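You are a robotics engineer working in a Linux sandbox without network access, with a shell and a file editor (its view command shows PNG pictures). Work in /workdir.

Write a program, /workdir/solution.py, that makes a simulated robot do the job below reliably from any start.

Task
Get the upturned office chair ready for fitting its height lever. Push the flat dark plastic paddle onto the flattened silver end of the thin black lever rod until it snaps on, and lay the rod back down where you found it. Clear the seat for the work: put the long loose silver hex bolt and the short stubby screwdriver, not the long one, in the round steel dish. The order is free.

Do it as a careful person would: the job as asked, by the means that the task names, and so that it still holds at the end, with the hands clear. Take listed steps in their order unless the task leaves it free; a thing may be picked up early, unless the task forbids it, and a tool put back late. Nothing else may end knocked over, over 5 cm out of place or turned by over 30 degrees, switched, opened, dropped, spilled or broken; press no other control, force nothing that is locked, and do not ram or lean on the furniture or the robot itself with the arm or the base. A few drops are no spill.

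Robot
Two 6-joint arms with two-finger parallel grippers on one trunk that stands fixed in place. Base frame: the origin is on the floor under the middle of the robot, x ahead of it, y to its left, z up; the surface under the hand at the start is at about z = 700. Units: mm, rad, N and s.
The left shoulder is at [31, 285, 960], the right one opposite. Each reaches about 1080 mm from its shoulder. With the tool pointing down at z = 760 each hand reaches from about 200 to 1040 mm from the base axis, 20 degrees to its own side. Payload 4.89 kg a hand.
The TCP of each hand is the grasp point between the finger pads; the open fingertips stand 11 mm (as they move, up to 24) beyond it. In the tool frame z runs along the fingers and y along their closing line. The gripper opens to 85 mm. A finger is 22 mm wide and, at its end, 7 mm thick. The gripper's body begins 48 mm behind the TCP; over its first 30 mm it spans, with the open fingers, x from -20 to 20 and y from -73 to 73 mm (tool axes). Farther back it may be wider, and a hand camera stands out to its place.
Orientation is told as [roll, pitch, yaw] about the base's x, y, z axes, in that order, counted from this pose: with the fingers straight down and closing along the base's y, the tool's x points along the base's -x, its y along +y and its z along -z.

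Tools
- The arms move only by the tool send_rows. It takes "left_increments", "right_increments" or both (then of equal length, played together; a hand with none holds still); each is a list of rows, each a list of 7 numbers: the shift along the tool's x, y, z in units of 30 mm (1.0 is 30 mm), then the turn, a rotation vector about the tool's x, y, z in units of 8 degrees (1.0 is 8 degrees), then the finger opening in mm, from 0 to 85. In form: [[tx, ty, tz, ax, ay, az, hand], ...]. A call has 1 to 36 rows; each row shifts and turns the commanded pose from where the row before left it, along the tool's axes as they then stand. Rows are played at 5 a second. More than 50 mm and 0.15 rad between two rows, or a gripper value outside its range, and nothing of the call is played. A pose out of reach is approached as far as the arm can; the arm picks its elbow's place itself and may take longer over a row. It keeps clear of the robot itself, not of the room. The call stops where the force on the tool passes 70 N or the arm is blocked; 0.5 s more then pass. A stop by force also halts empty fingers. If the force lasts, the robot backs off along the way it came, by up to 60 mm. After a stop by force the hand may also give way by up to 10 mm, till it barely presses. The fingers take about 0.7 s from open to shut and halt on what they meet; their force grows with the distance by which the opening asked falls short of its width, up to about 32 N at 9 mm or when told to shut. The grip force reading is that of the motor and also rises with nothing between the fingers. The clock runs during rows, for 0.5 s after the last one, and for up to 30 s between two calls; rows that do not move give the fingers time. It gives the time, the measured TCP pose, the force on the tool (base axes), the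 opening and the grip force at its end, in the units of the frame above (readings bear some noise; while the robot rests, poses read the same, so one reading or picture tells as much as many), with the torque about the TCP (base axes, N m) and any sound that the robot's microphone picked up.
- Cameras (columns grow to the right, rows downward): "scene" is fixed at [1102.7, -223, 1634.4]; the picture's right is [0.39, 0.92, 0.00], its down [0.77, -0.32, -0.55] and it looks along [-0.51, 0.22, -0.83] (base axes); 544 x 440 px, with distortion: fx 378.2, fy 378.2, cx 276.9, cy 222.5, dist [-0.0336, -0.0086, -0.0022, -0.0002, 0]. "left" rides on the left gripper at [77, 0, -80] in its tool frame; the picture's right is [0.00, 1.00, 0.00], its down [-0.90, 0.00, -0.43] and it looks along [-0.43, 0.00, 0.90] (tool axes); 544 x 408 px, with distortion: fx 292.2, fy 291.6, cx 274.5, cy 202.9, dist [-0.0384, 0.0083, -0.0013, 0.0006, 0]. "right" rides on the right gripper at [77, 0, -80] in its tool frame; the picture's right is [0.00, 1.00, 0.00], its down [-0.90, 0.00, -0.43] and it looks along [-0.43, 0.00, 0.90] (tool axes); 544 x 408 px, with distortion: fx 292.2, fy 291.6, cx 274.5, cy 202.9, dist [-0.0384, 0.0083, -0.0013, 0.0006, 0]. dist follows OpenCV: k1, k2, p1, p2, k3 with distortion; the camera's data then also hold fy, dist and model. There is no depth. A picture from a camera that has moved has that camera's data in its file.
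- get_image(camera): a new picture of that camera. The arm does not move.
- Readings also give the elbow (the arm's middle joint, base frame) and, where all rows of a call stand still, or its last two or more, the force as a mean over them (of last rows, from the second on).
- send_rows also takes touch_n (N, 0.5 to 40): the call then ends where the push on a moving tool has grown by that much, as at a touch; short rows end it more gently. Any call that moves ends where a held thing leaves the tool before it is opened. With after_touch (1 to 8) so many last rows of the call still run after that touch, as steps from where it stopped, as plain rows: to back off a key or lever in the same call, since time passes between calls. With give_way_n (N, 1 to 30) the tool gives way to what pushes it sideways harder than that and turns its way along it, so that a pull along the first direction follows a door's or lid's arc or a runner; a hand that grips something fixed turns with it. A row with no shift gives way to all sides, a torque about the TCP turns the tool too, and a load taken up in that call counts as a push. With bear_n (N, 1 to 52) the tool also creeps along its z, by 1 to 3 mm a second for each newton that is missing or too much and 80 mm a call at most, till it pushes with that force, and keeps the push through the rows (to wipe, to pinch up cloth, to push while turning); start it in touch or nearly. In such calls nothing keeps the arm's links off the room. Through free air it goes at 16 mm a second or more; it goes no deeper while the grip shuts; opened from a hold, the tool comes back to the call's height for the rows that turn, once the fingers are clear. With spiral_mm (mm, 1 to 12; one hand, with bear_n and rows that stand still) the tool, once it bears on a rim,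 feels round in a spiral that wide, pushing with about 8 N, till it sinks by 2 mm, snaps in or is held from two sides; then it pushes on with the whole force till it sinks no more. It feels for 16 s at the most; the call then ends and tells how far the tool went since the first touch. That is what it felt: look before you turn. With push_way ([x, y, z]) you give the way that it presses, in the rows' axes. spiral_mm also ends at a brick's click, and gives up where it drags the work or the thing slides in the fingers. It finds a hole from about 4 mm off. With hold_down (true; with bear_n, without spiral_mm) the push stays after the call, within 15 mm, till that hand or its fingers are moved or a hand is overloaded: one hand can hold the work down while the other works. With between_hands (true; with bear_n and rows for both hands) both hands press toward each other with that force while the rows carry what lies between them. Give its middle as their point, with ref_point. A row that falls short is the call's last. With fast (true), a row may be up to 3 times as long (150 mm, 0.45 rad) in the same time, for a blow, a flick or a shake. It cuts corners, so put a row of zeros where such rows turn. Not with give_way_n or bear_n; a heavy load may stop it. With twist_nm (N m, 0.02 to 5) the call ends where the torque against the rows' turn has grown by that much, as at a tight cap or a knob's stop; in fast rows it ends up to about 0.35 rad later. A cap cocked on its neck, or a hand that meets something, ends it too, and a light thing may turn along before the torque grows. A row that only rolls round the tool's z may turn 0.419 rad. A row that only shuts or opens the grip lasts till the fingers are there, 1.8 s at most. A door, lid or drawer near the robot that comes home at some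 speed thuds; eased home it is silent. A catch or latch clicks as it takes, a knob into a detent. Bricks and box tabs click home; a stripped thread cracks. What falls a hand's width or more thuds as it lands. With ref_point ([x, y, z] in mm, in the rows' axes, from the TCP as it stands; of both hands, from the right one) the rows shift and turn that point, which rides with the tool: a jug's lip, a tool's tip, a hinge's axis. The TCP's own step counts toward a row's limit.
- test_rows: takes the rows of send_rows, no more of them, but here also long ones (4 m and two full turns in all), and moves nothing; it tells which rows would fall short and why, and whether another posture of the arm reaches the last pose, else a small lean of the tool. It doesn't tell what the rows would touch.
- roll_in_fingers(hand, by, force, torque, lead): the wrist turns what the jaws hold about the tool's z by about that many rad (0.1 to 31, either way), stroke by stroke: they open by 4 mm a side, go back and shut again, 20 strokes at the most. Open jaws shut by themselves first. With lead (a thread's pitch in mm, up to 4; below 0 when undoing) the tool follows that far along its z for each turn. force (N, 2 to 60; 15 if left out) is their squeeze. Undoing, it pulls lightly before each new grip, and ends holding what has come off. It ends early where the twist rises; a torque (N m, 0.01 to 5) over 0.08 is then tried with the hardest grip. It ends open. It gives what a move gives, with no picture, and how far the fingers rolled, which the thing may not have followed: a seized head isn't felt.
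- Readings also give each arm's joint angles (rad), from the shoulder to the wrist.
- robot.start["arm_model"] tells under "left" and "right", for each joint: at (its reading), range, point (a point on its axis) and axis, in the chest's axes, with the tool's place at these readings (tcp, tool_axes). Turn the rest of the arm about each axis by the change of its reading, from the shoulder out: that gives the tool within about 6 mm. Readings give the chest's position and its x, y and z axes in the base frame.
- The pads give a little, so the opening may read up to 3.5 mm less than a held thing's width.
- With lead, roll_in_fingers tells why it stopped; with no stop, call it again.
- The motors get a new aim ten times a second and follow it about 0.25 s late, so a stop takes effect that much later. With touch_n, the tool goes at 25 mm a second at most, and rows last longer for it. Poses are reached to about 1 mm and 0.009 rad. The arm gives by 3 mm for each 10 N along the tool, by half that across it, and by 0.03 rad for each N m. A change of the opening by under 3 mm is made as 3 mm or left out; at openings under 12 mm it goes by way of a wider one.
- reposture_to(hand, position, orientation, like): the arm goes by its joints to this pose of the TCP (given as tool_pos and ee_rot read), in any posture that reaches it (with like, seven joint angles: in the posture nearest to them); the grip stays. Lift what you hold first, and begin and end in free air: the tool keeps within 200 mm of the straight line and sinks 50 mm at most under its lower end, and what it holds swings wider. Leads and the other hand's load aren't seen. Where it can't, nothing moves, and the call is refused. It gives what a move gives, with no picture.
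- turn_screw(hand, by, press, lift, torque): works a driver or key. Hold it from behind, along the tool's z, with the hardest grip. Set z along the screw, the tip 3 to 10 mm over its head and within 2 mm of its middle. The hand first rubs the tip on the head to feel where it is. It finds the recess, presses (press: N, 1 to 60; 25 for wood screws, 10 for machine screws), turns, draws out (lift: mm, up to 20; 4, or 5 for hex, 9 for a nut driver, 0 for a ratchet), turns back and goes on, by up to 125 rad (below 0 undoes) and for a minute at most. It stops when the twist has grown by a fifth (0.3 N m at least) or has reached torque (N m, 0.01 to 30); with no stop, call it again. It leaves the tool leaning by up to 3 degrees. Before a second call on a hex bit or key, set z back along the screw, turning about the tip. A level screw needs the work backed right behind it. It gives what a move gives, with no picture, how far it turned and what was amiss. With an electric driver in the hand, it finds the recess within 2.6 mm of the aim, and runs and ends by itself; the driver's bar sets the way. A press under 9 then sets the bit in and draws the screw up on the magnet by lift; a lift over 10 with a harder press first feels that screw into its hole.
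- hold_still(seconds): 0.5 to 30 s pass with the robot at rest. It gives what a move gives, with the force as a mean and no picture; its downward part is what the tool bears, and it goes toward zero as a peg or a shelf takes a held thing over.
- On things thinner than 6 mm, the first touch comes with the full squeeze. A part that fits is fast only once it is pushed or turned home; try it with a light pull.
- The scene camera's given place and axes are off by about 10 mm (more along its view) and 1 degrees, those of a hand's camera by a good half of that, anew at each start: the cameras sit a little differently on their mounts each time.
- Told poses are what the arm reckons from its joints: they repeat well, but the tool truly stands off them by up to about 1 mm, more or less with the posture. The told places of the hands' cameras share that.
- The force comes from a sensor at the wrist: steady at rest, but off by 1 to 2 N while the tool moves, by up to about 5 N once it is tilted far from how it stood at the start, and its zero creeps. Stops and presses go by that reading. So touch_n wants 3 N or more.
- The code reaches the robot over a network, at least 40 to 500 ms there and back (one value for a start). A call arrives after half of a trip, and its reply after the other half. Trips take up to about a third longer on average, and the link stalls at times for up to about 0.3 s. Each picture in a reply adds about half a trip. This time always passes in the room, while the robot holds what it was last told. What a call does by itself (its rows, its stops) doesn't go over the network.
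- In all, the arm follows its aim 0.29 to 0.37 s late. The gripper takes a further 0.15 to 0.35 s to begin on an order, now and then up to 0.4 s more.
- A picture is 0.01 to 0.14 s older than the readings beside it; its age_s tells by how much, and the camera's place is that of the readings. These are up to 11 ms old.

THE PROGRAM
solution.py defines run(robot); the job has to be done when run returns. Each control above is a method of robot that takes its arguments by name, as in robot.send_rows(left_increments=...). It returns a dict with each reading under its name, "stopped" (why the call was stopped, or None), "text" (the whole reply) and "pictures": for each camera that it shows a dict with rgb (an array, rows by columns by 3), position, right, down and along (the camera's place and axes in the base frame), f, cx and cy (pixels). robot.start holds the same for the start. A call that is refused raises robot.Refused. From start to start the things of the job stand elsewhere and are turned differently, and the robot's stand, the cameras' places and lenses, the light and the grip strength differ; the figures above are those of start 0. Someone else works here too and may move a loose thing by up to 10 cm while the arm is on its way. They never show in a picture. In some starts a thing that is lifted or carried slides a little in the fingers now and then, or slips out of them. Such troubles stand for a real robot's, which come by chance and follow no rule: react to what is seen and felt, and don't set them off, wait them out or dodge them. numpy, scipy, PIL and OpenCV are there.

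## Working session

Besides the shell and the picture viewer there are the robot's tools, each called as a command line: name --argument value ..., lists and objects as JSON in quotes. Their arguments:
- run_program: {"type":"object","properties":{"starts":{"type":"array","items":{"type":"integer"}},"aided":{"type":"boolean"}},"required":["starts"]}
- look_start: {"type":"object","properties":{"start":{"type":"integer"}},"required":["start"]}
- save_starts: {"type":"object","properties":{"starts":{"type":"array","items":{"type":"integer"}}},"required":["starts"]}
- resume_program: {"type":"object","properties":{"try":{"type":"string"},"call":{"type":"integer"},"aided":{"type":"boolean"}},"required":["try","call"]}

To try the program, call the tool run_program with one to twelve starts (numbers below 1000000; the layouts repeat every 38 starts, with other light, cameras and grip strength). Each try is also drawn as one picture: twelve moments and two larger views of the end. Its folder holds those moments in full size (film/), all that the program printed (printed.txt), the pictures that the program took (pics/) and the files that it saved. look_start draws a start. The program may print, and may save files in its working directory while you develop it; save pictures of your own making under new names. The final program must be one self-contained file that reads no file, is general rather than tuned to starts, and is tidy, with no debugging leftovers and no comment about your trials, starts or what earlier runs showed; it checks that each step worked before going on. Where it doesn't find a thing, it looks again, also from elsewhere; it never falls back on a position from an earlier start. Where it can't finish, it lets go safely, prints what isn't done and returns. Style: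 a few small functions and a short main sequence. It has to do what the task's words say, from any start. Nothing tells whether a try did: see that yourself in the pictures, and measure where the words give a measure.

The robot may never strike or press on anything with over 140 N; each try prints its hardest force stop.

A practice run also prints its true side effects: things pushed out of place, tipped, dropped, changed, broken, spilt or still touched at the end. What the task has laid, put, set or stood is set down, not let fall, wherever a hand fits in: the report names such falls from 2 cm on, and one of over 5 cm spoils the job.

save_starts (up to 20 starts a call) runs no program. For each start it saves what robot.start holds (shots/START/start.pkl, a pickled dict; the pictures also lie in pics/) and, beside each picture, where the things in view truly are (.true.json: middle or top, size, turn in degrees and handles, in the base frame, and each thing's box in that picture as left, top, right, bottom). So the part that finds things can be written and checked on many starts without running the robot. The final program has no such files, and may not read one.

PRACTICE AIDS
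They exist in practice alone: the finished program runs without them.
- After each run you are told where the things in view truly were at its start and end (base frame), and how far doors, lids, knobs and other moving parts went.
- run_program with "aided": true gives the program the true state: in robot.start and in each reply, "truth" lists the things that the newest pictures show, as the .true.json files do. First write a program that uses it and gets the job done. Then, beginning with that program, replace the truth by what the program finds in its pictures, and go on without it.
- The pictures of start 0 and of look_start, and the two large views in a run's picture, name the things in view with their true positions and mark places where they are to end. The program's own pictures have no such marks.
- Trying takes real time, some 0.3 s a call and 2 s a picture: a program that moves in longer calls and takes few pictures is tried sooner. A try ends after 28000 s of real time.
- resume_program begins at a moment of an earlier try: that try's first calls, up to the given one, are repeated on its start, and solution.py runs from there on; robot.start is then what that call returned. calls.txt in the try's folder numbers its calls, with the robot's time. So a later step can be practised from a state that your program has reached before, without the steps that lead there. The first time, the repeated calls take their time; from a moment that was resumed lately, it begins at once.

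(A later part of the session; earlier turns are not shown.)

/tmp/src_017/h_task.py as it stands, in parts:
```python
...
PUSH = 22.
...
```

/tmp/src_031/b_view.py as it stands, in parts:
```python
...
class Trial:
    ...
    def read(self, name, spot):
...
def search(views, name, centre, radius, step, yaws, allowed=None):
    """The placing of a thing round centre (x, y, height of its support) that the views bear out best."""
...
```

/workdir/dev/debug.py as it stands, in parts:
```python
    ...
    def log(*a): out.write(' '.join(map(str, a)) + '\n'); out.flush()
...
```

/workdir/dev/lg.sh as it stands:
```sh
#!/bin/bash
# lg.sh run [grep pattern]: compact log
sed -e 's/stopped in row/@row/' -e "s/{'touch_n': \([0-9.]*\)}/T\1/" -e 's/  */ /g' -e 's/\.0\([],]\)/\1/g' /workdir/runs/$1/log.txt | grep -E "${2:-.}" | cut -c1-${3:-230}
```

run_program --starts '[170,171,172,173,174,175,176,177,178,179,180,181]'

```text
start 170: the program ran to its end; ended at 399 s after 149 calls; force stops 0; side effects: none; picture: runs/041_start170/film.png
truly, at the start (base frame, mm): height lever rod middle [586.0, -74.0, 708.0], turned -90.0 degrees; hex bolt middle [1028.0, 145.0, 779.0], turned 70.0 degrees; steel parts dish middle [573.0, 289.0, 721.0], turned 93.0 degrees; stubby screwdriver middle [1034.0, -3.0, 786.0], turned -77.0 degrees; lever paddle middle [641.0, -250.0, 707.0], turned -90.0 degrees; castor middle [893.0, 240.0, 1229.0], turned -90.0 degrees; third castor wheel middle [893.0, 237.0, 1245.0], turned to -0.0 degrees (shut 0.0, open 360.0); sponge middle [795.0, -360.0, 716.0]
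truly, at the end (base frame, mm): height lever rod middle [588.0, -73.0, 708.0], turned -90.0 degrees; hex bolt middle [598.0, 284.0, 723.0], turned 63.0 degrees; steel parts dish middle [573.0, 289.0, 721.0], turned 93.0 degrees; stubby screwdriver middle [568.0, 295.0, 730.0], turned -123.0 degrees
truly, parts that move: third castor wheel turns from 0 (shut) to 360 (open) degrees: -0 at the start, -0 to -0 on the way, -0 at the end; tool drawer slides from 0 (shut) to 330 (open) mm: 0 at the start, 0 to 0 on the way, 0 at the end; worn castor wheel turns from 0 (shut) to 360 (open) degrees: 0 at the start, 0 to 0 on the way, 0 at the end; tilt tension knob turns from 0 (shut) to 2160 (open) degrees: 720 at the start, 720 to 720 on the way, 720 at the end; gas lift socket turns from 0 (shut) to 12 (open) degrees: -0 at the start, -0 to -0 on the way, -0 at the end; gas lift column slides from 0 (shut) to 100 (open) mm: 69.2 at the start, 69.2 to 69.4 on the way, 69.4 at the end; lever keeper screw turns from 0 (shut) to 1080 (open) degrees: 0 at the start, 0 to 0 on the way, 0 at the end; keeper tab washer turns from 0 (shut) to 180 (open) degrees: -0 at the start, -0 to -0 on the way, -0 at the end

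start 171: the program ran to its end; ended at 480 s after 197 calls; force stops 0; side effects: none; picture: runs/041_start171/film.png
truly, at the start (base frame, mm): height lever rod middle [486.0, -74.0, 708.0], turned -90.0 degrees; hex bolt middle [872.0, 286.0, 779.0], turned -152.0 degrees; steel parts dish middle [525.0, 156.0, 721.0], turned -23.0 degrees; stubby screwdriver middle [971.0, 19.0, 786.0], turned -69.0 degrees; castor middle [793.0, 240.0, 1229.0], turned -90.0 degrees; third castor wheel middle [793.0, 237.0, 1245.0], turned to -0.0 degrees (shut 0.0, open 360.0); worn castor middle [891.0, -74.0, 1229.0], turned -90.0 degrees; worn castor wheel middle [891.0, -77.0, 1245.0], turned to -0.0 degrees (shut 0.0, open 360.0); lever paddle middle [541.0, -250.0, 707.0], turned -90.0 degrees; sponge middle [695.0, -360.0, 716.0]
truly, at the end (base frame, mm): height lever rod middle [486.0, -75.0, 708.0], turned -90.0 degrees; hex bolt middle [543.0, 165.0, 723.0], turned 149.0 degrees; steel parts dish middle [525.0, 156.0, 721.0], turned -23.0 degrees; stubby screwdriver middle [514.0, 143.0, 730.0], turned -45.0 degrees
truly, parts that move: third castor wheel turns from 0 (shut) to 360 (open) degrees: -0 at the start, -0 to -0 on the way, -0 at the end; worn castor wheel turns from 0 (shut) to 360 (open) degrees: -0 at the start, -0 to -0 on the way, 0 at the end; tool drawer slides from 0 (shut) to 330 (open) mm: 0 at the start, 0 to 0 on the way, 0 at the end; tilt tension knob turns from 0 (shut) to 2160 (open) degrees: 720 at the start, 720 to 720 on the way, 720 at the end; gas lift socket turns from 0 (shut) to 12 (open) degrees: -0 at the start, -0 to -0 on the way, -0 at the end; gas lift column slides from 0 (shut) to 100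 (open) mm: 69.2 at the start, 69.2 to 69.4 on the way, 69.4 at the end; keeper tab washer turns from 0 (shut) to 180 (open) degrees: -0 at the start, -0 to -0 on the way, -0 at the end; lever keeper screw turns from 0 (shut) to 1080 (open) degrees: 0 at the start, 0 to 0 on the way, 0 at the end

start 172: the program ran to its end; ended at 350 s after 140 calls; force stops 0; side effects: none; picture: runs/041_start172/film.png
truly, at the start (base frame, mm): height lever rod middle [536.0, -74.0, 708.0], turned -90.0 degrees; hex bolt middle [1013.0, 142.0, 779.0], turned -71.0 degrees; steel parts dish middle [618.0, 309.0, 721.0], turned -44.0 degrees; stubby screwdriver middle [968.0, -17.0, 786.0], turned -178.0 degrees; castor middle [843.0, 240.0, 1229.0], turned -90.0 degrees; third castor wheel middle [843.0, 237.0, 1245.0], turned to -0.0 degrees (shut 0.0, open 360.0); lever paddle middle [591.0, -250.0, 707.0], turned -90.0 degrees; sponge middle [745.0, -360.0, 716.0]; parts drawer middle [617.0, -420.0, 591.0], slid to 0.0 (shut 0.0, open 330.0)
truly, at the end (base frame, mm): height lever rod middle [538.0, -76.0, 708.0], turned -90.0 degrees; hex bolt middle [634.0, 313.0, 723.0], turned -76.0 degrees; steel parts dish middle [618.0, 309.0, 721.0], turned -44.0 degrees; stubby screwdriver middle [607.0, 298.0, 730.0], turned -46.0 degrees
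truly, parts that move: third castor wheel turns from 0 (shut) to 360 (open) degrees: -0 at the start, -0 to -0 on the way, -0 at the end; parts drawer slides from 0 (shut) to 330 (open) mm: 0 at the start, 0 to 0 on the way, 0 at the end; tool drawer slides from 0 (shut) to 330 (open) mm: 0 at the start, 0 to 0 on the way, 0 at the end; worn castor wheel turns from 0 (shut) to 360 (open) degrees: -0 at the start, -0 to -0 on the way, -0 at the end; tilt tension knob turns from 0 (shut) to 2160 (open) degrees: 720 at the start, 720 to 720 on the way, 720 at the end; gas lift socket turns from 0 (shut) to 12 (open) degrees: -0 at the start, -0 to -0 on the way, -0 at the end; gas lift column slides from 0 (shut) to 100 (open) mm: 69.2 at the start, 69.2 to 69.4 on the way, 69.4 at the end; lever keeper screw turns from 0 (shut) to 1080 (open) degrees: 0 at the start, 0 to 0 on the way, 0 at the end

start 173: the program ran to its end; ended at 485 s after 217 calls; force stops 0; side effects: none; picture: runs/041_start173/film.png
truly, at the start (base frame, mm): height lever rod middle [536.0, -74.0, 708.0], turned -90.0 degrees; hex bolt middle [917.0, 282.0, 779.0], turned -5.0 degrees; steel parts dish middle [566.0, 377.0, 721.0], turned 10.0 degrees; stubby screwdriver middle [1005.0, 23.0, 786.0], turned 71.0 degrees; lever paddle middle [591.0, -250.0, 707.0], turned -90.0 degrees; sponge middle [745.0, -360.0, 716.0]; worn castor middle [941.0, -74.0, 1229.0], turned -90.0 degrees; worn castor wheel middle [941.0, -77.0, 1245.0], turned to -0.0 degrees (shut 0.0, open 360.0); castor middle [843.0, 240.0, 1229.0], turned -90.0 degrees; third castor wheel middle [843.0, 237.0, 1245.0], turned to -0.0 degrees (shut 0.0, open 360.0); cross-head screwdriver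 middle [1003.0, -244.0, 711.0], turned -22.0 degrees
truly, at the end (base frame, mm): height lever rod middle [537.0, -73.0, 708.0], turned -91.0 degrees; hex bolt middle [586.0, 371.0, 722.0], turned -148.0 degrees; steel parts dish middle [566.0, 377.0, 721.0], turned 10.0 degrees; stubby screwdriver middle [551.0, 392.0, 730.0], turned 18.0 degrees
truly, parts that move: worn castor wheel turns from 0 (shut) to 360 (open) degrees: -0 at the start, -0 to -0 on the way, -0 at the end; third castor wheel turns from 0 (shut) to 360 (open) degrees: -0 at the start, -0 to -0 on the way, -0 at the end; tool drawer slides from 0 (shut) to 330 (open) mm: 0 at the start, 0 to 0 on the way, 0 at the end; lever keeper screw turns from 0 (shut) to 1080 (open) degrees: 0 at the start, 0 to 0 on the way, 0 at the end; tilt tension knob turns from 0 (shut) to 2160 (open) degrees: 720 at the start, 720 to 720 on the way, 720 at the end; gas lift socket turns from 0 (shut) to 12 (open) degrees: -0 at the start, -0 to -0 on the way, -0 at the end; keeper tab washer turns from 0 (shut) to 180 (open) degrees: -0 at the start, -0 to -0 on the way, -0 at the end; gas lift column slides from 0 (shut) to 100 (open) mm: 69.2 at the start, 69.2 to 69.4 on the way, 69.4 at the end

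start 174: the program ran to its end; ended at 339 s after 145 calls; force stops 0; side effects: none; picture: runs/041_start174/film.png
truly, at the start (base frame, mm): height lever rod middle [536.0, -124.0, 708.0], turned -90.0 degrees; hex bolt middle [1002.0, -103.0, 779.0], turned -35.0 degrees; steel parts dish middle [658.0, 17.0, 721.0], turned -44.0 degrees; stubby screwdriver middle [970.0, 15.0, 786.0], turned -40.0 degrees; lever paddle middle [591.0, -300.0, 707.0], turned -90.0 degrees; castor middle [842.0, 190.0, 1229.0], turned -90.0 degrees; third castor wheel middle [842.0, 187.0, 1245.0], turned to -0.0 degrees (shut 0.0, open 360.0); sponge middle [745.0, -410.0, 716.0]; tool drawer middle [617.0, 64.0, 591.0], slid to 0.0 (shut 0.0, open 330.0)
truly, at the end (base frame, mm): height lever rod middle [538.0, -124.0, 708.0], turned -90.0 degrees; hex bolt middle [675.0, 18.0, 723.0], turned -61.0 degrees; steel parts dish middle [658.0, 17.0, 721.0], turned -44.0 degrees; stubby screwdriver middle [643.0, 6.0, 730.0], turned 91.0 degrees
truly, parts that move: third castor wheel turns from 0 (shut) to 360 (open) degrees: -0 at the start, -0 to -0 on the way, -0 at the end; tool drawer slides from 0 (shut) to 330 (open) mm: 0 at the start, 0 to 0 on the way, 0 at the end; worn castor wheel turns from 0 (shut) to 360 (open) degrees: -0 at the start, -0 to -0 on the way, -0 at the end; lever keeper screw turns from 0 (shut) to 1080 (open) degrees: 0 at the start, 0 to 0 on the way, 0 at the end; tilt tension knob turns from 0 (shut) to 2160 (open) degrees: 720 at the start, 720 to 720 on the way, 720 at the end; gas lift socket turns from 0 (shut) to 12 (open) degrees: -0 at the start, -0 to -0 on the way, -0 at the end; gas lift column slides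 from 0 (shut) to 100 (open) mm: 69.2 at the start, 69.2 to 69.4 on the way, 69.4 at the end; keeper tab washer turns from 0 (shut) to 180 (open) degrees: -0 at the start, -0 to -0 on the way, -0 at the end

start 175: the program ran to its end; ended at 604 s after 251 calls; force stops 0; side effects: none; picture: runs/041_start175/film.png
truly, at the start (base frame, mm): height lever rod middle [536.0, -24.0, 708.0], turned -90.0 degrees; hex bolt middle [1011.0, 223.0, 779.0], turned -143.0 degrees; steel parts dish middle [600.0, 232.0, 721.0], turned -66.0 degrees; stubby screwdriver middle [988.0, 18.0, 786.0], turned 84.0 degrees; castor middle [843.0, 290.0, 1229.0], turned -90.0 degrees; lever paddle middle [591.0, -200.0, 707.0], turned -90.0 degrees; third castor wheel middle [843.0, 287.0, 1245.0], turned to -0.0 degrees (shut 0.0, open 360.0); sponge middle [745.0, -310.0, 716.0]; worn castor middle [941.0, -24.0, 1229.0], turned -90.0 degrees; worn castor wheel middle [941.0, -27.0, 1245.0], turned to -0.0 degrees (shut 0.0, open 360.0)
truly, at the end (base frame, mm): height lever rod middle [535.0, -24.0, 708.0], turned -89.0 degrees; hex bolt middle [618.0, 236.0, 723.0], turned -103.0 degrees; steel parts dish middle [600.0, 232.0, 721.0], turned -66.0 degrees; stubby screwdriver middle [587.0, 224.0, 730.0], turned 107.0 degrees
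truly, parts that move: third castor wheel turns from 0 (shut) to 360 (open) degrees: -0 at the start, -0 to -0 on the way, -0 at the end; worn castor wheel turns from 0 (shut) to 360 (open) degrees: -0 at the start, -0 to -0 on the way, -0 at the end; tool drawer slides from 0 (shut) to 330 (open) mm: 0 at the start, 0 to 0 on the way, 0 at the end; tilt tension knob turns from 0 (shut) to 2160 (open) degrees: 720 at the start, 720 to 720 on the way, 720 at the end; gas lift socket turns from 0 (shut) to 12 (open) degrees: -0 at the start, -0 to -0 on the way, -0 at the end; lever keeper screw turns from 0 (shut) to 1080 (open) degrees: 0 at the start, 0 to 0 on the way, 0 at the end; keeper tab washer turns from 0 (shut) to 180 (open) degrees: -0 at the start, -0 to -0 on the way, -0 at the end; gas lift column slides from 0 (shut) to 100 (open) mm: 69.2 at the start, 69.2 to 69.4 on the way, 69.4 at the end

start 176: the program ran to its end; ended at 292 s after 136 calls; force stops 0; side effects: none; picture: runs/041_start176/film.png
truly, at the start (base frame, mm): height lever rod middle [536.0, -124.0, 708.0], turned -90.0 degrees; hex bolt middle [895.0, 230.0, 779.0], turned -27.0 degrees; steel parts dish middle [668.0, 110.0, 721.0], turned 9.0 degrees; stubby screwdriver middle [976.0, -11.0, 786.0], turned -169.0 degrees; lever paddle middle [591.0, -300.0, 707.0], turned -90.0 degrees; castor middle [843.0, 190.0, 1229.0], turned -90.0 degrees; third castor wheel middle [843.0, 187.0, 1245.0], turned to -0.0 degrees (shut 0.0, open 360.0); sponge middle [745.0, -410.0, 716.0]
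truly, at the end (base frame, mm): height lever rod middle [539.0, -125.0, 708.0], turned -90.0 degrees; hex bolt middle [682.0, 117.0, 723.0], turned -32.0 degrees; steel parts dish middle [668.0, 110.0, 721.0], turned 9.0 degrees; stubby screwdriver middle [648.0, 109.0, 730.0], turned 120.0 degrees
truly, parts that move: third castor wheel turns from 0 (shut) to 360 (open) degrees: -0 at the start, -0 to -0 on the way, -0 at the end; tool drawer slides from 0 (shut) to 330 (open) mm: 0 at the start, 0 to 0 on the way, 0 at the end; worn castor wheel turns from 0 (shut) to 360 (open) degrees: -0 at the start, -0 to -0 on the way, 0 at the end; tilt tension knob turns from 0 (shut) to 2160 (open) degrees: 720 at the start, 720 to 720 on the way, 720 at the end; gas lift socket turns from 0 (shut) to 12 (open) degrees: -0 at the start, -0 to -0 on the way, -0 at the end; lever keeper screw turns from 0 (shut) to 1080 (open) degrees: 0 at the start, 0 to 0 on the way, 0 at the end; keeper tab washer turns from 0 (shut) to 180 (open) degrees: -0 at the start, -0 to -0 on the way, -0 at the end; gas lift column slides from 0 (shut) to 100 (open) mm: 69.2 at the start, 69.2 to 69.4 on the way, 69.4 at the end

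start 177: the program ran to its end; ended at 462 s after 214 calls; force stops 0; side effects: none; picture: runs/041_start177/film.png
truly, at the start (base frame, mm): height lever rod middle [436.0, -74.0, 708.0], turned -90.0 degrees; hex bolt middle [850.0, 170.0, 779.0], turned -177.0 degrees; steel parts dish middle [497.0, 281.0, 721.0], turned -21.0 degrees; stubby screwdriver middle [1011.0, -11.0, 786.0], turned -75.0 degrees; castor middle [743.0, 240.0, 1229.0], turned -90.0 degrees; third castor wheel middle [743.0, 237.0, 1245.0], turned to -0.0 degrees (shut 0.0, open 360.0); lever paddle middle [491.0, -250.0, 707.0], turned -90.0 degrees; sponge middle [645.0, -360.0, 716.0]; worn castor middle [841.0, -74.0, 1229.0], turned -90.0 degrees; worn castor wheel middle [841.0, -77.0, 1245.0], turned to -0.0 degrees (shut 0.0, open 360.0); cross-head screwdriver middle [903.0, -244.0, 711.0], turned -22.0 degrees; gas lift column middle [1008.0, 165.0, 1090.0], slid to 69.2 (shut 0.0, open 100.0); five-star base middle [1008.0, 165.0, 1168.0], turned to -0.0 degrees (shut 0.0, open 360.0); near left plate screw middle [907.0, 246.0, 767.0], turned -75.0 degrees
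truly, at the end (base frame, mm): height lever rod middle [436.0, -74.0, 708.0], turned -90.0 degrees; hex bolt middle [519.0, 280.0, 720.0], turned 117.0 degrees; steel parts dish middle [497.0, 281.0, 721.0], turned -21.0 degrees; stubby screwdriver middle [486.0, 276.0, 730.0], turned -47.0 degrees; castor middle [743.0, 240.0, 1229.0], turned -90.0 degrees; third castor wheel middle [743.0, 237.0, 1245.0], turned to 0.0 degrees (shut 0.0, open 360.0)
truly, parts that move: third castor wheel turns from 0 (shut) to 360 (open) degrees: -0 at the start, -0 to -0 on the way, 0 at the end; worn castor wheel turns from 0 (shut) to 360 (open) degrees: -0 at the start, -0 to -0 on the way, 0 at the end; gas lift column slides from 0 (shut) to 100 (open) mm: 69.2 at the start, 69.2 to 69.4 on the way, 69.4 at the end; five-star base turns from 0 (shut) to 360 (open) degrees: -0 at the start, -0 to -0 on the way, -0 at the end; tool drawer slides from 0 (shut) to 330 (open) mm: 0 at the start, 0 to 0 on the way, 0 at the end; tilt tension knob turns from 0 (shut) to 2160 (open) degrees: 720 at the start, 720 to 720 on the way, 720 at the end; gas lift socket turns from 0 (shut) to 12 (open) degrees: -0 at the start, -0 to -0 on the way, -0 at the end; keeper tab washer turns from 0 (shut) to 180 (open) degrees: -0 at the start, -0 to -0 on the way, -0 at the end

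start 178: the program ran to its end; ended at 361 s after 148 calls; force stops 0; side effects: none; picture: runs/041_start178/film.png
truly, at the start (base frame, mm): height lever rod middle [468.0, -8.0, 708.0], turned -135.0 degrees; hex bolt middle [1026.0, -40.0, 779.0], turned -102.0 degrees; steel parts dish middle [763.0, 322.0, 721.0], turned 42.0 degrees; stubby screwdriver middle [980.0, -403.0, 786.0], turned -33.0 degrees; worn castor middle [755.0, -293.0, 1229.0], turned -135.0 degrees; worn castor wheel middle [753.0, -296.0, 1245.0], turned to -0.0 degrees (shut 0.0, open 360.0); cross-head screwdriver middle [678.0, -457.0, 711.0], turned -67.0 degrees; castor middle [907.0, -1.0, 1229.0], turned -135.0 degrees; third castor wheel middle [905.0, -4.0, 1245.0], turned to -0.0 degrees (shut 0.0, open 360.0); sponge middle [414.0, -357.0, 716.0]; gas lift column middle [1042.0, -243.0, 1090.0], slid to 69.2 (shut 0.0, open 100.0); tool drawer middle [658.0, 69.0, 591.0], slid to 0.0 (shut 0.0, open 330.0); five-star base middle [1042.0, -243.0, 1168.0], turned to -0.0 degrees (shut 0.0, open 360.0); near right plate screw middle [929.0, -288.0, 767.0], turned -120.0 degrees
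truly, at the end (base frame, mm): height lever rod middle [468.0, -7.0, 708.0], turned -135.0 degrees; hex bolt middle [730.0, 305.0, 723.0], turned -61.0 degrees; steel parts dish middle [763.0, 322.0, 721.0], turned 42.0 degrees; stubby screwdriver middle [775.0, 311.0, 730.0], turned 71.0 degrees; spray bottle trigger middle [161.0, -608.0, 925.0], turned to -0.0 degrees (shut 0.0, open 20.0); worn castor wheel middle [753.0, -296.0, 1245.0], turned to -0.0 degrees (shut 0.0, open 360.0); worn castor middle [755.0, -293.0, 1229.0], turned -135.0 degrees
truly, parts that move: worn castor wheel turns from 0 (shut) to 360 (open) degrees: -0 at the start, -0 to -0 on the way, -0 at the end; third castor wheel turns from 0 (shut) to 360 (open) degrees: -0 at the start, -0 to -0 on the way, -0 at the end; gas lift column slides from 0 (shut) to 100 (open) mm: 69.2 at the start, 69.2 to 69.4 on the way, 69.4 at the end; tool drawer slides from 0 (shut) to 330 (open) mm: 0 at the start, 0 to 0 on the way, 0 at the end; five-star base turns from 0 (shut) to 360 (open) degrees: -0 at the start, -0 to -0 on the way, -0 at the end; spray bottle trigger turns from 0 (shut) to 20 (open) degrees: -0 at the start, -0 to -0 on the way, -0 at the end; spare castor wheel turns from 0 (shut) to 360 (open) degrees: -0 at the start, -0 to -0 on the way, -0 at the end; lever keeper screw turns from 0 (shut) to 1080 (open) degrees: 0 at the start, 0 to 0 on the way, 0 at the end

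start 179: the program ran to its end; ended at 342 s after 135 calls; force stops 0; side effects: none; picture: runs/041_start179/film.png
truly, at the start (base frame, mm): height lever rod middle [536.0, -24.0, 708.0], turned -90.0 degrees; hex bolt middle [1035.0, 21.0, 779.0], turned -64.0 degrees; steel parts dish middle [529.0, 95.0, 721.0], turned -99.0 degrees; stubby screwdriver middle [994.0, 174.0, 786.0], turned 106.0 degrees; castor middle [843.0, 290.0, 1229.0], turned -90.0 degrees; third castor wheel middle [843.0, 287.0, 1245.0], turned to -0.0 degrees (shut 0.0, open 360.0); lever paddle middle [591.0, -200.0, 707.0], turned -90.0 degrees; sponge middle [745.0, -310.0, 716.0]; worn castor middle [941.0, -24.0, 1229.0], turned -90.0 degrees; worn castor wheel middle [941.0, -27.0, 1245.0], turned to -0.0 degrees (shut 0.0, open 360.0); near left plate screw middle [1007.0, 296.0, 767.0], turned -75.0 degrees
truly, at the end (base frame, mm): height lever rod middle [537.0, -23.0, 708.0], turned -90.0 degrees; hex bolt middle [543.0, 84.0, 723.0], turned -92.0 degrees; steel parts dish middle [529.0, 95.0, 721.0], turned -99.0 degrees; stubby screwdriver middle [517.0, 105.0, 730.0], turned 61.0 degrees
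truly, parts that move: third castor wheel turns from 0 (shut) to 360 (open) degrees: -0 at the start, -0 to -0 on the way, -0 at the end; worn castor wheel turns from 0 (shut) to 360 (open) degrees: -0 at the start, -0 to -0 on the way, 0 at the end; tool drawer slides from 0 (shut) to 330 (open) mm: 0 at the start, 0 to 0 on the way, 0 at the end; tilt tension knob turns from 0 (shut) to 2160 (open) degrees: 720 at the start, 720 to 720 on the way, 720 at the end; gas lift socket turns from 0 (shut) to 12 (open) degrees: -0 at the start, -0 to -0 on the way, -0 at the end; gas lift column slides from 0 (shut) to 100 (open) mm: 69.2 at the start, 69.2 to 69.4 on the way, 69.4 at the end; lever keeper screw turns from 0 (shut) to 1080 (open) degrees: 0 at the start, 0 to 0 on the way, 0 at the end; keeper tab washer turns from 0 (shut) to 180 (open) degrees: -0 at the start, -0 to -0 on the way, -0 at the end

start 180: the program ran to its end; ended at 291 s after 141 calls; force stops 0; side effects: none; picture: runs/041_start180/film.png
truly, at the start (base frame, mm): height lever rod middle [536.0, -124.0, 708.0], turned -90.0 degrees; hex bolt middle [896.0, 155.0, 779.0], turned -57.0 degrees; steel parts dish middle [637.0, 52.0, 721.0], turned 93.0 degrees; stubby screwdriver middle [1024.0, -93.0, 786.0], turned -115.0 degrees; castor middle [843.0, 190.0, 1229.0], turned -90.0 degrees; third castor wheel middle [843.0, 187.0, 1245.0], turned to -0.0 degrees (shut 0.0, open 360.0); lever paddle middle [591.0, -300.0, 707.0], turned -90.0 degrees
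truly, at the end (base frame, mm): height lever rod middle [537.0, -123.0, 708.0], turned -90.0 degrees; hex bolt middle [655.0, 61.0, 723.0], turned -32.0 degrees; steel parts dish middle [637.0, 52.0, 721.0], turned 93.0 degrees; stubby screwdriver middle [620.0, 48.0, 730.0], turned 105.0 degrees
truly, parts that move: third castor wheel turns from 0 (shut) to 360 (open) degrees: -0 at the start, -0 to -0 on the way, -0 at the end; tool drawer slides from 0 (shut) to 330 (open) mm: 0 at the start, 0 to 0 on the way, 0 at the end; tilt tension knob turns from 0 (shut) to 2160 (open) degrees: 720 at the start, 720 to 720 on the way, 720 at the end; worn castor wheel turns from 0 (shut) to 360 (open) degrees: -0 at the start, -0 to -0 on the way, -0 at the end; lever keeper screw turns from 0 (shut) to 1080 (open) degrees: 0 at the start, 0 to 0 on the way, 0 at the end; gas lift socket turns from 0 (shut) to 12 (open) degrees: -0 at the start, -0 to -0 on the way, -0 at the end; keeper tab washer turns from 0 (shut) to 180 (open) degrees: -0 at the start, -0 to -0 on the way, -0 at the end; gas lift column slides from 0 (shut) to 100 (open) mm: 69.2 at the start, 69.2 to 69.4 on the way, 69.4 at the end

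start 181: the program ran to its end; ended at 337 s after 146 calls; force stops 0; side effects: none; picture: runs/041_start181/film.png
truly, at the start (base frame, mm): height lever rod middle [586.0, -24.0, 708.0], turned -90.0 degrees; hex bolt middle [1000.0, 296.0, 779.0], turned 42.0 degrees; steel parts dish middle [685.0, 371.0, 721.0], turned -35.0 degrees; stubby screwdriver middle [1080.0, 155.0, 786.0], turned 5.0 degrees; lever paddle middle [641.0, -200.0, 707.0], turned -90.0 degrees; castor middle [893.0, 290.0, 1229.0], turned -90.0 degrees; third castor wheel middle [893.0, 287.0, 1245.0], turned to -0.0 degrees (shut 0.0, open 360.0); sponge middle [795.0, -310.0, 716.0]
truly, at the end (base frame, mm): height lever rod middle [587.0, -25.0, 708.0], turned -90.0 degrees; hex bolt middle [704.0, 378.0, 723.0], turned 74.0 degrees; steel parts dish middle [685.0, 371.0, 721.0], turned -35.0 degrees; stubby screwdriver middle [666.0, 374.0, 730.0], turned 46.0 degrees
truly, parts that move: third castor wheel turns from 0 (shut) to 360 (open) degrees: -0 at the start, -0 to -0 on the way, -0 at the end; tool drawer slides from 0 (shut) to 330 (open) mm: 0 at the start, 0 to 0 on the way, 0 at the end; worn castor wheel turns from 0 (shut) to 360 (open) degrees: 0 at the start, 0 to 0 on the way, 0 at the end; tilt tension knob turns from 0 (shut) to 2160 (open) degrees: 720 at the start, 720 to 720 on the way, 720 at the end; gas lift socket turns from 0 (shut) to 12 (open) degrees: -0 at the start, -0 to -0 on the way, -0 at the end; lever keeper screw turns from 0 (shut) to 1080 (open) degrees: 0 at the start, 0 to 0 on the way, 0 at the end; keeper tab washer turns from 0 (shut) to 180 (open) degrees: -0 at the start, -0 to -0 on the way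, -0 at the end; gas lift column slides from 0 (shut) to 100 (open) mm: 69.2 at the start, 69.2 to 69.4 on the way, 69.4 at the end
```

```bash
cd /workdir; for s in $(seq 170 181); do echo "== $s $(dev/lg.sh 041_start$s 'PRINT|RAKE|SWEEP|Trace' 110 | tr '\n' '|')"; done
```

```text
== 170 PRINT Done.|
== 171 PRINT Trouble: the paddle did not go on.|PRINT Done.|
== 172 PRINT Done.|
== 173 PRINT Trouble: the left hand did not arrive: @row 9 (left hand): the held thing left the tool; the commanded p|PRINT Trouble: the paddle did not go on.|PRINT Done.|
== 174 PRINT Done.|
== 175 PRINT Trouble: the paddle did not go on.|PRINT Trouble: the paddle did not go on.|PRINT Done.|
== 176 PRINT Done.|
== 177 PRINT Trouble: the left hand did not arrive: @row 7 (left hand): the held thing left the tool; the commanded p|PRINT Trouble: the bolt does not sit between the fingers.|PRINT Trouble: the left hand did not arrive: @row 7 (left hand): the held thing left the tool; the commanded p|PRINT Trouble: the left hand did not arrive: out of reach.|PRINT Done.|
== 178 PRINT Done.|
== 179 PRINT Done.|
== 180 PRINT Done.|
== 181 PRINT Done.|
```

```bash
cd /workdir && for r in 171 173 175; do echo == $r; dev/lg.sh 041_start$r '.' 200 | awk '/PICK rod/{f=1} f{print} /^fast True/{f=0}' | grep -v ' 1r ' | grep -E 'PICK|PUSH|33r|bear_n|^fast|left the|sight (rod|paddle)' ; done
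```

```text
== 171
#89 PICK rod left tilt30 roll0 sk0 (-20, 7.2, 8, 30, 0, 0.0) hv90 c23
#97 PICK paddle right tilt0 roll0 sk0 (-12, 7, 46, 66, 0, 0.0) hv90 c2
#105 PUSH (514.4,-135.3,745 y-0.2 s0.00)
 #107 t259 right 33r T4.0 [ 480.7 -134.8 760.9] F [-0.9 0.1 -0.4] gap 45.9 32.4 @row 17 (right hand): TOUCH
 #109 t278 right 10r {'bear_n': 22, 'spiral_mm': 4} [ 484.6 -134.2 764.6] F [-7.9 0.5 -1. ] gap 45.9 33.1 the right tool went since the first touch: [1.7, 0.7, 4.3]
 #111 t290 right 10r {'bear_n': 25, 'spiral_mm': 4} [ 498.2 -143.5 763.8] F [-0.1 1.6 -0.1] gap 45.9 32.6 the right tool went since the first touch: [14.7, -9, -1] @row 10 (right hand): it sank and be
 #113 t297 right 10r {'bear_n': 28, 'spiral_mm': 4} [ 520.5 -140.8 767.4] F [-0.2 0.3 -0.9] gap 45.9 32.5 the right tool went since the first touch: [20.9, 1.8, 4.2] @row 10 (left hand): the held thin
fast False
 #139 sight rod r130 (692.8,-132.2,700 y6.6 s0.96) 
 #141 sight rod r130 (691.9,-132.2,700 y6.6 s0.96) 
 #143 sight paddle r130 (509.8,-203.2,700 y-7.7 s0.64) 
#143 PICK rod left tilt10 roll0 sk0 (-20, 7.2, 8, 30, 0, 0.0) hv90 c18
#152 PICK paddle right tilt0 roll0 sk0 (-12, 7, 46, 66, 0, 0.0) hv90 c0
#160 PUSH (554.4,-135.5,745 y19.8 s0.00)
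 #162 t396 right 33r T4.0 [ 522.6 -147.4 761.4] F [-0.8 0.2 -0.8] gap 45.9 32.4 @row 17 (right hand): TOUCH
 #164 t417 right 10r {'bear_n': 22, 'spiral_mm': 4} [ 550.2 -139. 764.4] F [-6.9 -3.1 -1.9] gap 45.9 32.8 the right tool went since the first touch: [1.7, -0.9, 2.9]
 #166 t422 right 10r {'bear_n': 25, 'spiral_mm': 4} [ 556.8 -136.2 764.1] F [-1.4 0.1 -1.1] gap 45.9 32.3 the right tool went since the first touch: [7.6, 3.3, -0.6] heard: snap @row 10 (right hand): 
fast True
== 173
#110 PICK rod left tilt10 roll0 sk0 (-20, 7.2, 8, 30, 0, 0.0) hv90 c15
#119 PICK paddle right tilt0 roll0 sk0 (-12, 7, 46, 66, 0, 0.0) hv90 c3
#127 PUSH (566.1,-132.9,745 y19.5 s0.00)
 #129 t283 right 33r T4.0 [ 556.1 -137. 760.6] F [-0.8 -0.2 0.4] gap 46.1 30.6 @row 30 (right hand): TOUCH
 #131 t302 right 10r {'bear_n': 22, 'spiral_mm': 4} [ 560.3 -136.4 764.1] F [-8.1 -0.8 -0.8] gap 46.1 30.3 the right tool went since the first touch: [1.8, -0.6, 3.5]
 #133 t320 right 10r {'bear_n': 25, 'spiral_mm': 4} [ 592.8 -123.1 768.9] F [-1.3 -0.5 -1.4] gap 46.1 30.4 the right tool went since the first touch: [33.1, 13.9, 4.1] heard: snap @row 10 (left hand):
fast False
 #159 sight rod r130 (734.9,-135.7,700 y19.5 s0.90) 
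 #161 sight rod r130 (734.5,-136.2,700 y19.3 s0.94) 
 #163 sight paddle r130 (610.2,-178.8,700 y17.8 s0.66) 
#163 PICK rod left tilt0 roll0 sk0 (-20, 7.2, 8, 30, 0, 0.0) hv90 c9
#177 PUSH (566.6,-72.9,745 y-0.5 s0.00)
 #181 t427 right 10r {'bear_n': 22, 'spiral_mm': 4} [563.7 -75. 758.8] F [-9.7 2.6 4. ] gap 46.1 31.0 the right tool went since the first touch: [2, -0.8, -4.1]
fast True
== 175
#88 PICK rod left tilt20 roll0 sk0 (-20, 7.2, 8, 30, 0, 0.0) hv90 c20
#97 PICK paddle right tilt0 roll0 sk0 (-12, 7, 46, 66, 0, 0.0) hv90 c2
#105 PUSH (563.6,-83.8,745 y-0.1 s0.00)
 #107 t250 right 33r T4.0 [527.6 -83.8 759.9] F [-0.2 0.1 0.3] gap 45.9 30.7 @row 16 (right hand): TOUCH
 #109 t269 right 10r {'bear_n': 22, 'spiral_mm': 4} [532.4 -87.6 762.9] F [-8.9 2.2 1.3] gap 45.9 30.7 the right tool went since the first touch: [2.5, -3.8, 2.5]
 #111 t286 right 10r {'bear_n': 25, 'spiral_mm': 4} [533.5 -89.5 758.8] F [-8.3 1.1 1.2] gap 45.9 31.0 the right tool went since the first touch: [2.2, -2.1, -4.2]
 #113 t304 right 10r {'bear_n': 28, 'spiral_mm': 4} [534.2 -90.2 762.6] F [-7.4 2. 0.4] gap 45.9 30.8 the right tool went since the first touch: [1.8, -1, 3.8]
fast False
 #144 sight rod r130 (703.9,-84.9,700 y-0.2 s0.97) 
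 #146 sight paddle r130 (593.8,-200.3,700 y-0.7 s0.74) 
#146 PICK rod left tilt20 roll0 sk0 (-20, 7.2, 8, 30, 0, 0.0) hv90 c20
#154 PICK paddle right tilt0 roll0 sk0 (-12, 7, 46, 66, 0, 0.0) hv90 c3
#162 PUSH (563.6,-83.8,745 y-0.1 s0.00)
 #164 t397 right 33r T4.0 [530.4 -83.8 761. ] F [-0.4 0.7 0.1] gap 45.9 30.5 @row 17 (right hand): TOUCH
 #166 t416 right 10r {'bear_n': 22, 'spiral_mm': 4} [535. -87.3 759.4] F [-8.4 1.7 0.9] gap 45.9 30.2 the right tool went since the first touch: [2, -3.8, -2.1]
 #168 t434 right 10r {'bear_n': 25, 'spiral_mm': 4} [535.6 -87.9 764.1] F [-7.4 2.4 0. ] gap 45.9 30.1 the right tool went since the first touch: [1.8, -1.1, 4.2]
 #170 t441 right 10r {'bear_n': 28, 'spiral_mm': 4} [568.9 -89.7 763.7] F [ 0. 0.9 -0.7] gap 45.9 30.9 the right tool went since the first touch: [34.7, -2.2, -0.4] heard: thud @row 10 (left hand): th
fast False
 #196 sight rod r130 (740.6,-86.9,700 y2.6 s0.98) 
 #198 sight rod r130 (740.7,-86.8,700 y2.6 s0.98) 
 #200 sight paddle r130 (560,-147.4,700 y-1.8 s0.67) 
#200 PICK rod left tilt0 roll0 sk0 (-20, 7.2, 8, 30, 0, 0.0) hv90 c7
#209 PICK paddle right tilt20 roll0 sk0 (-12, 7, 46, 66, 0, 0.0) hv90 c16
#217 PUSH (603.6,-83.9,745 y-0.1 s0.00)
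 #219 t537 right 33r T4.0 [566.9 -84.2 764. ] F [0.2 0.3 0.9] gap 45.9 30.5 @row 16 (right hand): TOUCH
 #221 t549 right 10r {'bear_n': 22, 'spiral_mm': 4} [600.6 -81.4 763.2] F [-0.2 0. 0. ] gap 45.9 30.3 the right tool went since the first touch: [31.2, 2.5, -0.5] heard: snap @row 10 (right hand): it 
fast True
```

```bash
cd /workdir && dev/lg.sh 041_start177 '.' 260 | grep -B12 -A6 'did not arrive: out of reach'
```

```text
 #114 t233 left 4r [658.4 276.2 746.5] F [ 0. 0.2 -0.8] gap 9.7 41.9 
 #115 t236 left 10r [516.1 281.9 782.2] F [ 0.4 0.1 -0.2] gap 9.7 41.8 
 #116 sight dish r120 (498,281.8,700 y0.0 s0.53) 
#116 SET [516.7 282. 740. ]
 #117 t238 left 6r T6.0 [516.6 282.1 754.4] F [ 0.1 -0.1 0.5] gap 9.7 41.8 
 #118 t242 left 25r T4.0 [516.5 282. 739.9] F [-0.1 -0.2 1.6] gap 9.7 42.1 @row 13 (left hand): TOUCH
 #119 t242 left 1r [516.6 282. 741. ] F [-0.2 -0.1 0. ] gap 9.7 41.7 
 #126 sight bolt r130 (516.8,281.5,714 y119.1 s0.94) 
 #128 sight dish r130 (496.3,280.6,700 y0.0 s0.84) 
 #131 sight stubby r130 (1012.4,-11.1,770 y-76.4 s0.95) 
#131 PICK stubby left tilt36 roll-10 sk12 (-20, 15, 32, 55.6, 0, 0.0) hv45 c59
 #133 t278 left 36r [ 331.5 440.7 1094.1] F [ 0.7 -0.3 0.6] gap 85.3 0.1 left hand out of reach, approached as far as the arm can: row 6 (row 6: the arm would meet the robot's body; short by 6.0 mm and 0.035 rad)
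PRINT Trouble: the left hand did not arrive: out of reach.
#133 RECOVER
 #136 sight dish r130 (498.9,283.9,700 y0.0 s0.79) 
 #139 sight stubby r130 (1012.7,-12.1,770 y-76.0 s0.95) 
#139 PICK stubby left tilt36 roll-10 sk12 (-20, 15, 32, 55.6, 0, 0.0) hv45 c59
 #142 still stubby True 
 #146 t318 left 3r [1004.2 9.1 803.7] F [ 0.3 -1.3 4.2] gap 33.2 41.9 
```

```bash
cd /workdir && cat > dev/pushes.py <<'E'
import re,glob,sys,numpy as np
rows=[]
for f in sorted(glob.glob('runs/0*/log.txt')):
    run=f.split('/')[1]
    if int(run[:3])<int(sys.argv[1]): continue
    L=open(f).read().split('\n'); rod=pad=None; cur=None
    for l in L:
        m=re.match(r'#\d+ PICK (rod|paddle) (\w+) tilt(\d+)',l)
        if m:
            if m[1]=='rod': rod=(m[2][0],int(m[3]))
            else: pad=(m[2][0],int(m[3]))
        m=re.match(r'#\d+ PUSH \(([-\d.]+),([-\d.]+),(\d+) y([-\d.]+)',l)
        if m: cur=dict(run=run,rod=rod,pad=pad,site=[float(x) for x in m.groups()],touch=None,steps=[],gf=None); continue
        if cur is not None:
            m=re.search(r"(\d+)r \{'touch_n': 4.0\}.*?grip|(\d+)r \{'touch_n': 4.0\}",l)
            if m and cur['touch'] is None:
                r=re.search(r'stopped in row (\d+)',l); cur['touch']=int(r[1]) if r else 99
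                cur['gf']=float(re.search(r'gap [\d.]+ ([\d.]+)',l)[1])
            m=re.search(r'first touch: \[([^\]]*)\](.*)',l)
            if m:
                v=np.array([float(x) for x in m[1].split(',')]); a=np.radians(cur['site'][3])
                cur['steps'].append(f"[{v[0]*np.cos(a)+v[1]*np.sin(a):.0f} {-v[0]*np.sin(a)+v[1]*np.cos(a):.1f} {v[2]:.1f}]"+('S' if 'snap' in m[2] else '')+('L' if 'left the tool' in m[2] else ''))
            if l.startswith('fast'):
                cur['ok']='True' in l; rows.append(cur); cur=None
from collections import Counter
print(len(rows), Counter((min(r['touch'],99)//3*3,r['ok']) for r in rows if r['touch']).most_common())
for r in rows:
    if r['touch'] and (len(sys.argv)>2 or not (28<=r['touch']<=33 and r['ok'] and len(r['steps'])==1)):
        print(r['run'],r['rod'],r['pad'],'yaw',r['site'][3],'g',r['gf'],'row',r['touch'],*r['steps'],r['ok'])
print(Counter((r['rod'][1],r['pad'][1]) for r in rows if r['touch'] and 28<=r['touch']<=33 and r['ok']))
E
python3 dev/pushes.py 20
```

```text
119 [((30, True), 46), ((15, True), 32), ((6, False), 7), ((3, True), 5), ((30, False), 5), ((99, False), 4), ((18, True), 4), ((15, False), 4), ((27, True), 3), ((6, True), 3), ((27, False), 1), ((33, True), 1), ((9, False), 1), ((9, True), 1)]
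020_start1 ('l', 0) ('r', 0) yaw 44.9 g 34.8 row 30 [1 3.2 2.2] [10 -2.6 -0.8]S True
020_start1 ('l', 0) ('r', 0) yaw 19.9 g 34.9 row 3 [1 -2.5 2.2] [8 2.1 -0.5] True
020_start12 ('l', 10) ('r', 0) yaw 19.9 g 34.7 row 29 False
020_start12 ('l', 10) ('r', 0) yaw 19.9 g 44.5 row 4 [33 0.6 0.3]S True
020_start3 ('l', 20) ('r', 0) yaw -0.0 g 30.5 row 30 False
020_start3 ('l', 20) ('r', 0) yaw -0.0 g 36.5 row 99 False
020_start3 ('l', 20) ('r', 0) yaw -0.0 g 36.9 row 30 [2 3.1 2.0] [8 -1.2 0.2]S True
020_start9 ('r', 10) ('l', 0) yaw -45.2 g 32.6 row 30 [1 1.1 -1.4] [1 -3.0 2.6] [10 0.2 -1.3]S True
020_start9 ('r', 0) ('l', 0) yaw -65.2 g 32.5 row 3 [1 1.5 3.9] [9 0.3 -0.8] True
021_start100 ('l', 0) ('r', 0) yaw 44.8 g 27.7 row 17 [35 0.3 -1.8]S True
021_start101 ('l', 30) ('r', 0) yaw -0.1 g 32.7 row 31 [2 -2.1 2.1] [3 -2.9 -0.3] [2 1.6 -3.5] False
021_start101 ('l', 30) ('r', 0) yaw -0.1 g 32.7 row 99 False
021_start101 ('l', 30) ('r', 0) yaw -0.1 g 32.3 row 7 [3 -2.7 -1.1] False
021_start102 ('r', 0) ('l', 10) yaw -45.2 g 30.5 row 16 [35 -0.8 -1.9]S True
021_start104 ('l', 0) ('r', 0) yaw 44.7 g 24.7 row 31 [2 -2.3 3.4] [2 -1.4 2.5] [23 4.7 -0.9]S True
021_start105 ('l', 0) ('r', 30) yaw -0.5 g 30.4 row 31 [1 0.7 -3.2] [1 -3.7 0.4] [2 -0.6 -3.5] False
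021_start106 ('l', 0) ('r', 30) yaw -0.3 g 24.7 row 99 False
021_start106 ('l', 0) ('r', 30) yaw -0.3 g 24.4 row 17 [33 1.1 0.4]S True
021_start107 ('l', 0) ('r', 0) yaw 44.4 g 29.2 row 31 [1 1.0 3.8] [10 -1.4 -1.4]S True
021_start108 ('l', 10) ('r', 0) yaw 19.6 g 41.1 row 17 [34 1.1 0.2]S True
021_start109 ('l', 20) ('r', 0) yaw -0.5 g 39.0 row 31 [1 -2.7 -0.1] [2 0.6 3.5] [10 -0.0 -0.1]S True
022_start106 ('l', 0) ('r', 30) yaw -0.4 g 24.4 row 17 [32 -0.8 -0.6]S True
022_start108 ('l', 10) ('r', 0) yaw 19.6 g 41.5 row 8 [23 -1.7 2.4] [3 -1.0 -1.5] [34 0.7 4.6]S True
023_start106 ('l', 0) ('r', 30) yaw -0.3 g 24.6 row 18 [33 3.5 0.0]S True
025_start106 ('l', 0) ('r', 30) yaw -0.4 g 24.6 row 17 [33 5.0 -0.6]S True
026_start112 ('l', 10) ('r', 0) yaw 19.8 g 40.7 row 18 [8 0.8 0.3]S True
026_start114 ('l', 0) ('r', 0) yaw 45.0 g 33.1 row 18 [8 0.1 -0.7]S True
026_start117 ('l', 20) ('r', 0) yaw -0.4 g 26.0 row 30 [2 1.3 -4.0] [27 -0.6 -1.4]S True
026_start118 ('l', 10) ('r', 0) yaw 19.8 g 30.4 row 17 [34 1.3 -0.2]S True
026_start120 ('l', 20) ('r', 0) yaw -0.3 g 41.4 row 16 [32 2.8 0.5]S True
027_start124 ('l', 20) ('r', 0) yaw -0.4 g 42.3 row 7 [22 0.9 0.9] [3 -3.9 -0.2] [32 1.8 4.2]S True
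027_start126 ('l', 10) ('r', 0) yaw 19.7 g 38.4 row 17 [33 2.9 1.3]S True
027_start127 ('l', 0) ('r', 30) yaw -0.2 g 25.4 row 16 [32 -2.2 0.4]S True
027_start128 ('l', 0) ('r', 30) yaw -0.3 g 39.5 row 17 [32 1.2 0.5]S True
027_start129 ('l', 0) ('r', 0) yaw 44.6 g 32.1 row 18 [36 1.7 -0.5]S True
027_start131 ('l', 10) ('r', 30) yaw 19.9 g 29.5 row 17 [33 -3.1 -0.2]S True
027_start133 ('l', 30) ('r', 0) yaw -0.4 g 26.8 row 7 [2 3.7 1.0] False
027_start134 ('l', 10) ('r', 0) yaw 19.6 g 29.1 row 31 [2 -1.6 3.8] [9 1.3 -0.6]S True
027_start161 ('l', 30) ('r', 0) yaw -45.3 g 43.9 row 30 [2 -1.3 -4.2] [2 -0.8 -3.8] [11 0.3 0.7]S True
029_start136 ('l', 10) ('r', 0) yaw 19.7 g 36.5 row 8 [21 0.7 -6.9] [9 -0.1 -3.8] [1 -0.5 -0.2] False
029_start136 ('l', 10) ('r', 0) yaw 19.7 g 36.2 row 8 [75 2.3 -8.5] False
029_start136 ('l', 10) ('r', 0) yaw 19.7 g 36.5 row 17 [34 -0.5 -0.8]S True
029_start137 ('l', 20) ('r', 0) yaw -0.3 g 29.0 row 17 [11 1.2 -0.3] [35 -3.0 4.1]S True
029_start138 ('l', 0) ('r', 0) yaw 44.7 g 27.8 row 31 [2 -1.5 3.0] [2 -3.6 -0.3] [25 3.6 1.2]S True
029_start139 ('l', 0) ('r', 0) yaw 44.7 g 25.2 row 30 [1 -1.7 2.9] [1 0.5 3.5] [2 -3.3 2.4] False
029_start142 ('l', 0) ('r', 0) yaw 44.7 g 35.5 row 16 [33 -2.0 -0.5]S True
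029_start143 ('l', 0) ('r', 30) yaw -0.5 g 38.6 row 30 [1 1.0 -2.5] [8 -0.5 0.8]S True
029_start146 ('l', 10) ('r', 0) yaw 19.5 g 27.8 row 9 [37 1.0 0.3] [58 2.4 27.1] False
029_start146 ('l', 10) ('r', 0) yaw 19.5 g 28.0 row 8 [24 4.7 -0.6] [2 1.9 -0.7] [1 2.9 -0.5] False
029_start146 ('l', 10) ('r', 0) yaw 19.5 g 27.4 row 16 [37 -2.1 -3.1]S True
030_start140 ('r', 0) None yaw -65.4 g 28.6 row 3 [1 -1.7 1.6] [3 0.7 3.5] [25 0.7 -4.5] True
039_start147 ('l', 20) ('r', 0) yaw -0.4 g 33.3 row 17 [9 -0.5 -1.2] [32 3.0 2.6]S True
039_start149 ('l', 0) ('r', 0) yaw 44.6 g 41.1 row 99 False
039_start149 ('l', 0) ('r', 0) yaw 44.6 g 41.7 row 8 [76 2.3 -12.7] False
039_start150 ('l', 10) ('r', 0) yaw 19.7 g 36.9 row 8 [18 0.4 -18.3] [9 0.0 6.0] False
039_start152 ('l', 0) ('r', 0) yaw 44.7 g 31.8 row 32 [1 3.0 2.1] [10 -3.0 -0.8]S True
039_start153 ('l', 0) ('r', 0) yaw 44.9 g 39.2 row 16 [8 0.7 -0.8]S True
039_start154 ('l', 0) ('r', 0) yaw 44.7 g 36.0 row 9 [49 -0.2 2.9]S True
039_start155 ('l', 20) ('r', 0) yaw -0.1 g 37.2 row 32 [2 0.6 -3.8] [10 0.0 -0.8]S True
039_start157 ('l', 0) ('r', 10) yaw 19.7 g 29.7 row 16 [33 2.0 -0.7]S True
039_start158 ('l', 20) ('r', 0) yaw 0.1 g 37.0 row 30 [2 -1.6 2.8] [10 0.5 0.8]S True
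040_start106 ('l', 0) ('r', 30) yaw -0.3 g 24.9 row 17 [32 0.5 -0.4]S True
040_start108 ('l', 10) ('r', 0) yaw 20.2 g 41.3 row 17 [34 2.2 -1.2]S True
040_start159 ('l', 20) ('r', 0) yaw -0.8 g 25.2 row 17 [2 -0.6 -4.6] [34 3.1 -1.2]L False
040_start159 ('l', 0) ('r', 30) yaw -0.8 g 23.9 row 17 [32 -1.3 -0.8]S True
040_start162 ('l', 20) ('r', 0) yaw 0.1 g 28.6 row 17 [10 3.4 -1.0] [33 -4.8 5.4]S True
040_start166 ('l', 0) ('r', 30) yaw -0.6 g 42.9 row 17 [32 2.3 1.1]S True
040_start167 ('l', 0) ('r', 0) yaw 44.9 g 29.2 row 17 [36 2.0 -1.9]S True
040_start168 ('l', 0) ('r', 20) yaw -0.4 g 39.4 row 31 [2 -0.1 -2.0] [1 -1.5 3.1] [9 1.2 0.0]S True
040_start169 ('l', 10) ('r', 30) yaw 19.5 g 36.2 row 31 [2 -3.7 -0.7] [1 1.2 4.0] [35 4.5 3.3]S True
041_start170 ('l', 0) ('r', 10) yaw 19.7 g 34.7 row 8 [23 3.1 2.1] [33 -1.6 3.8]S True
041_start171 ('l', 30) ('r', 0) yaw -0.2 g 32.4 row 17 [2 0.7 4.3] [15 -8.9 -1.0] [21 1.9 4.2]L False
041_start171 ('l', 10) ('r', 0) yaw 19.8 g 32.4 row 17 [1 -1.4 2.9] [8 0.5 -0.6]S True
041_start172 ('l', 10) ('r', 0) yaw 19.7 g 28.7 row 17 [35 1.7 -0.6]S True
041_start173 ('l', 10) ('r', 0) yaw 19.5 g 30.6 row 30 [1 -1.2 3.5] [36 2.1 4.1]SL False
041_start173 ('l', 0) ('r', 0) yaw -0.5 g 30.4 row 4 [2 -0.8 -4.1] True
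041_start174 ('l', 10) ('r', 0) yaw 19.7 g 41.0 row 30 [2 -2.8 0.8] [1 0.8 4.0] [10 0.2 -1.3]S True
041_start175 ('l', 20) ('r', 0) yaw -0.1 g 30.7 row 16 [3 -3.8 2.5] [2 -2.1 -4.2] [2 -1.0 3.8] False
041_start175 ('l', 20) ('r', 0) yaw -0.1 g 30.5 row 17 [2 -3.8 -2.1] [2 -1.1 4.2] [35 -2.1 -0.4]L False
041_start175 ('l', 0) ('r', 20) yaw -0.1 g 30.5 row 16 [31 2.6 -0.5]S True
041_start176 ('l', 0) ('r', 0) yaw 44.8 g 32.0 row 17 [35 -1.1 -1.5]S True
041_start177 ('l', 30) ('r', 0) yaw -0.2 g 41.4 row 16 [34 -1.1 0.8]S True
041_start178 ('r', 0) ('l', 10) yaw -45.3 g 32.9 row 30 [1 -1.6 3.5] [8 -0.7 -1.8]S True
041_start179 ('l', 0) ('r', 20) yaw -0.4 g 24.0 row 16 [34 -0.7 -0.5]S True
041_start181 ('l', 0) ('r', 30) yaw -0.4 g 37.2 row 17 [33 -0.1 -1.8]S True
Counter({(0, 0): 17, (10, 0): 10, (20, 0): 8, (0, 30): 4, (0, 10): 4, (0, 20): 3, (30, 0): 2, (10, 30): 2})
```

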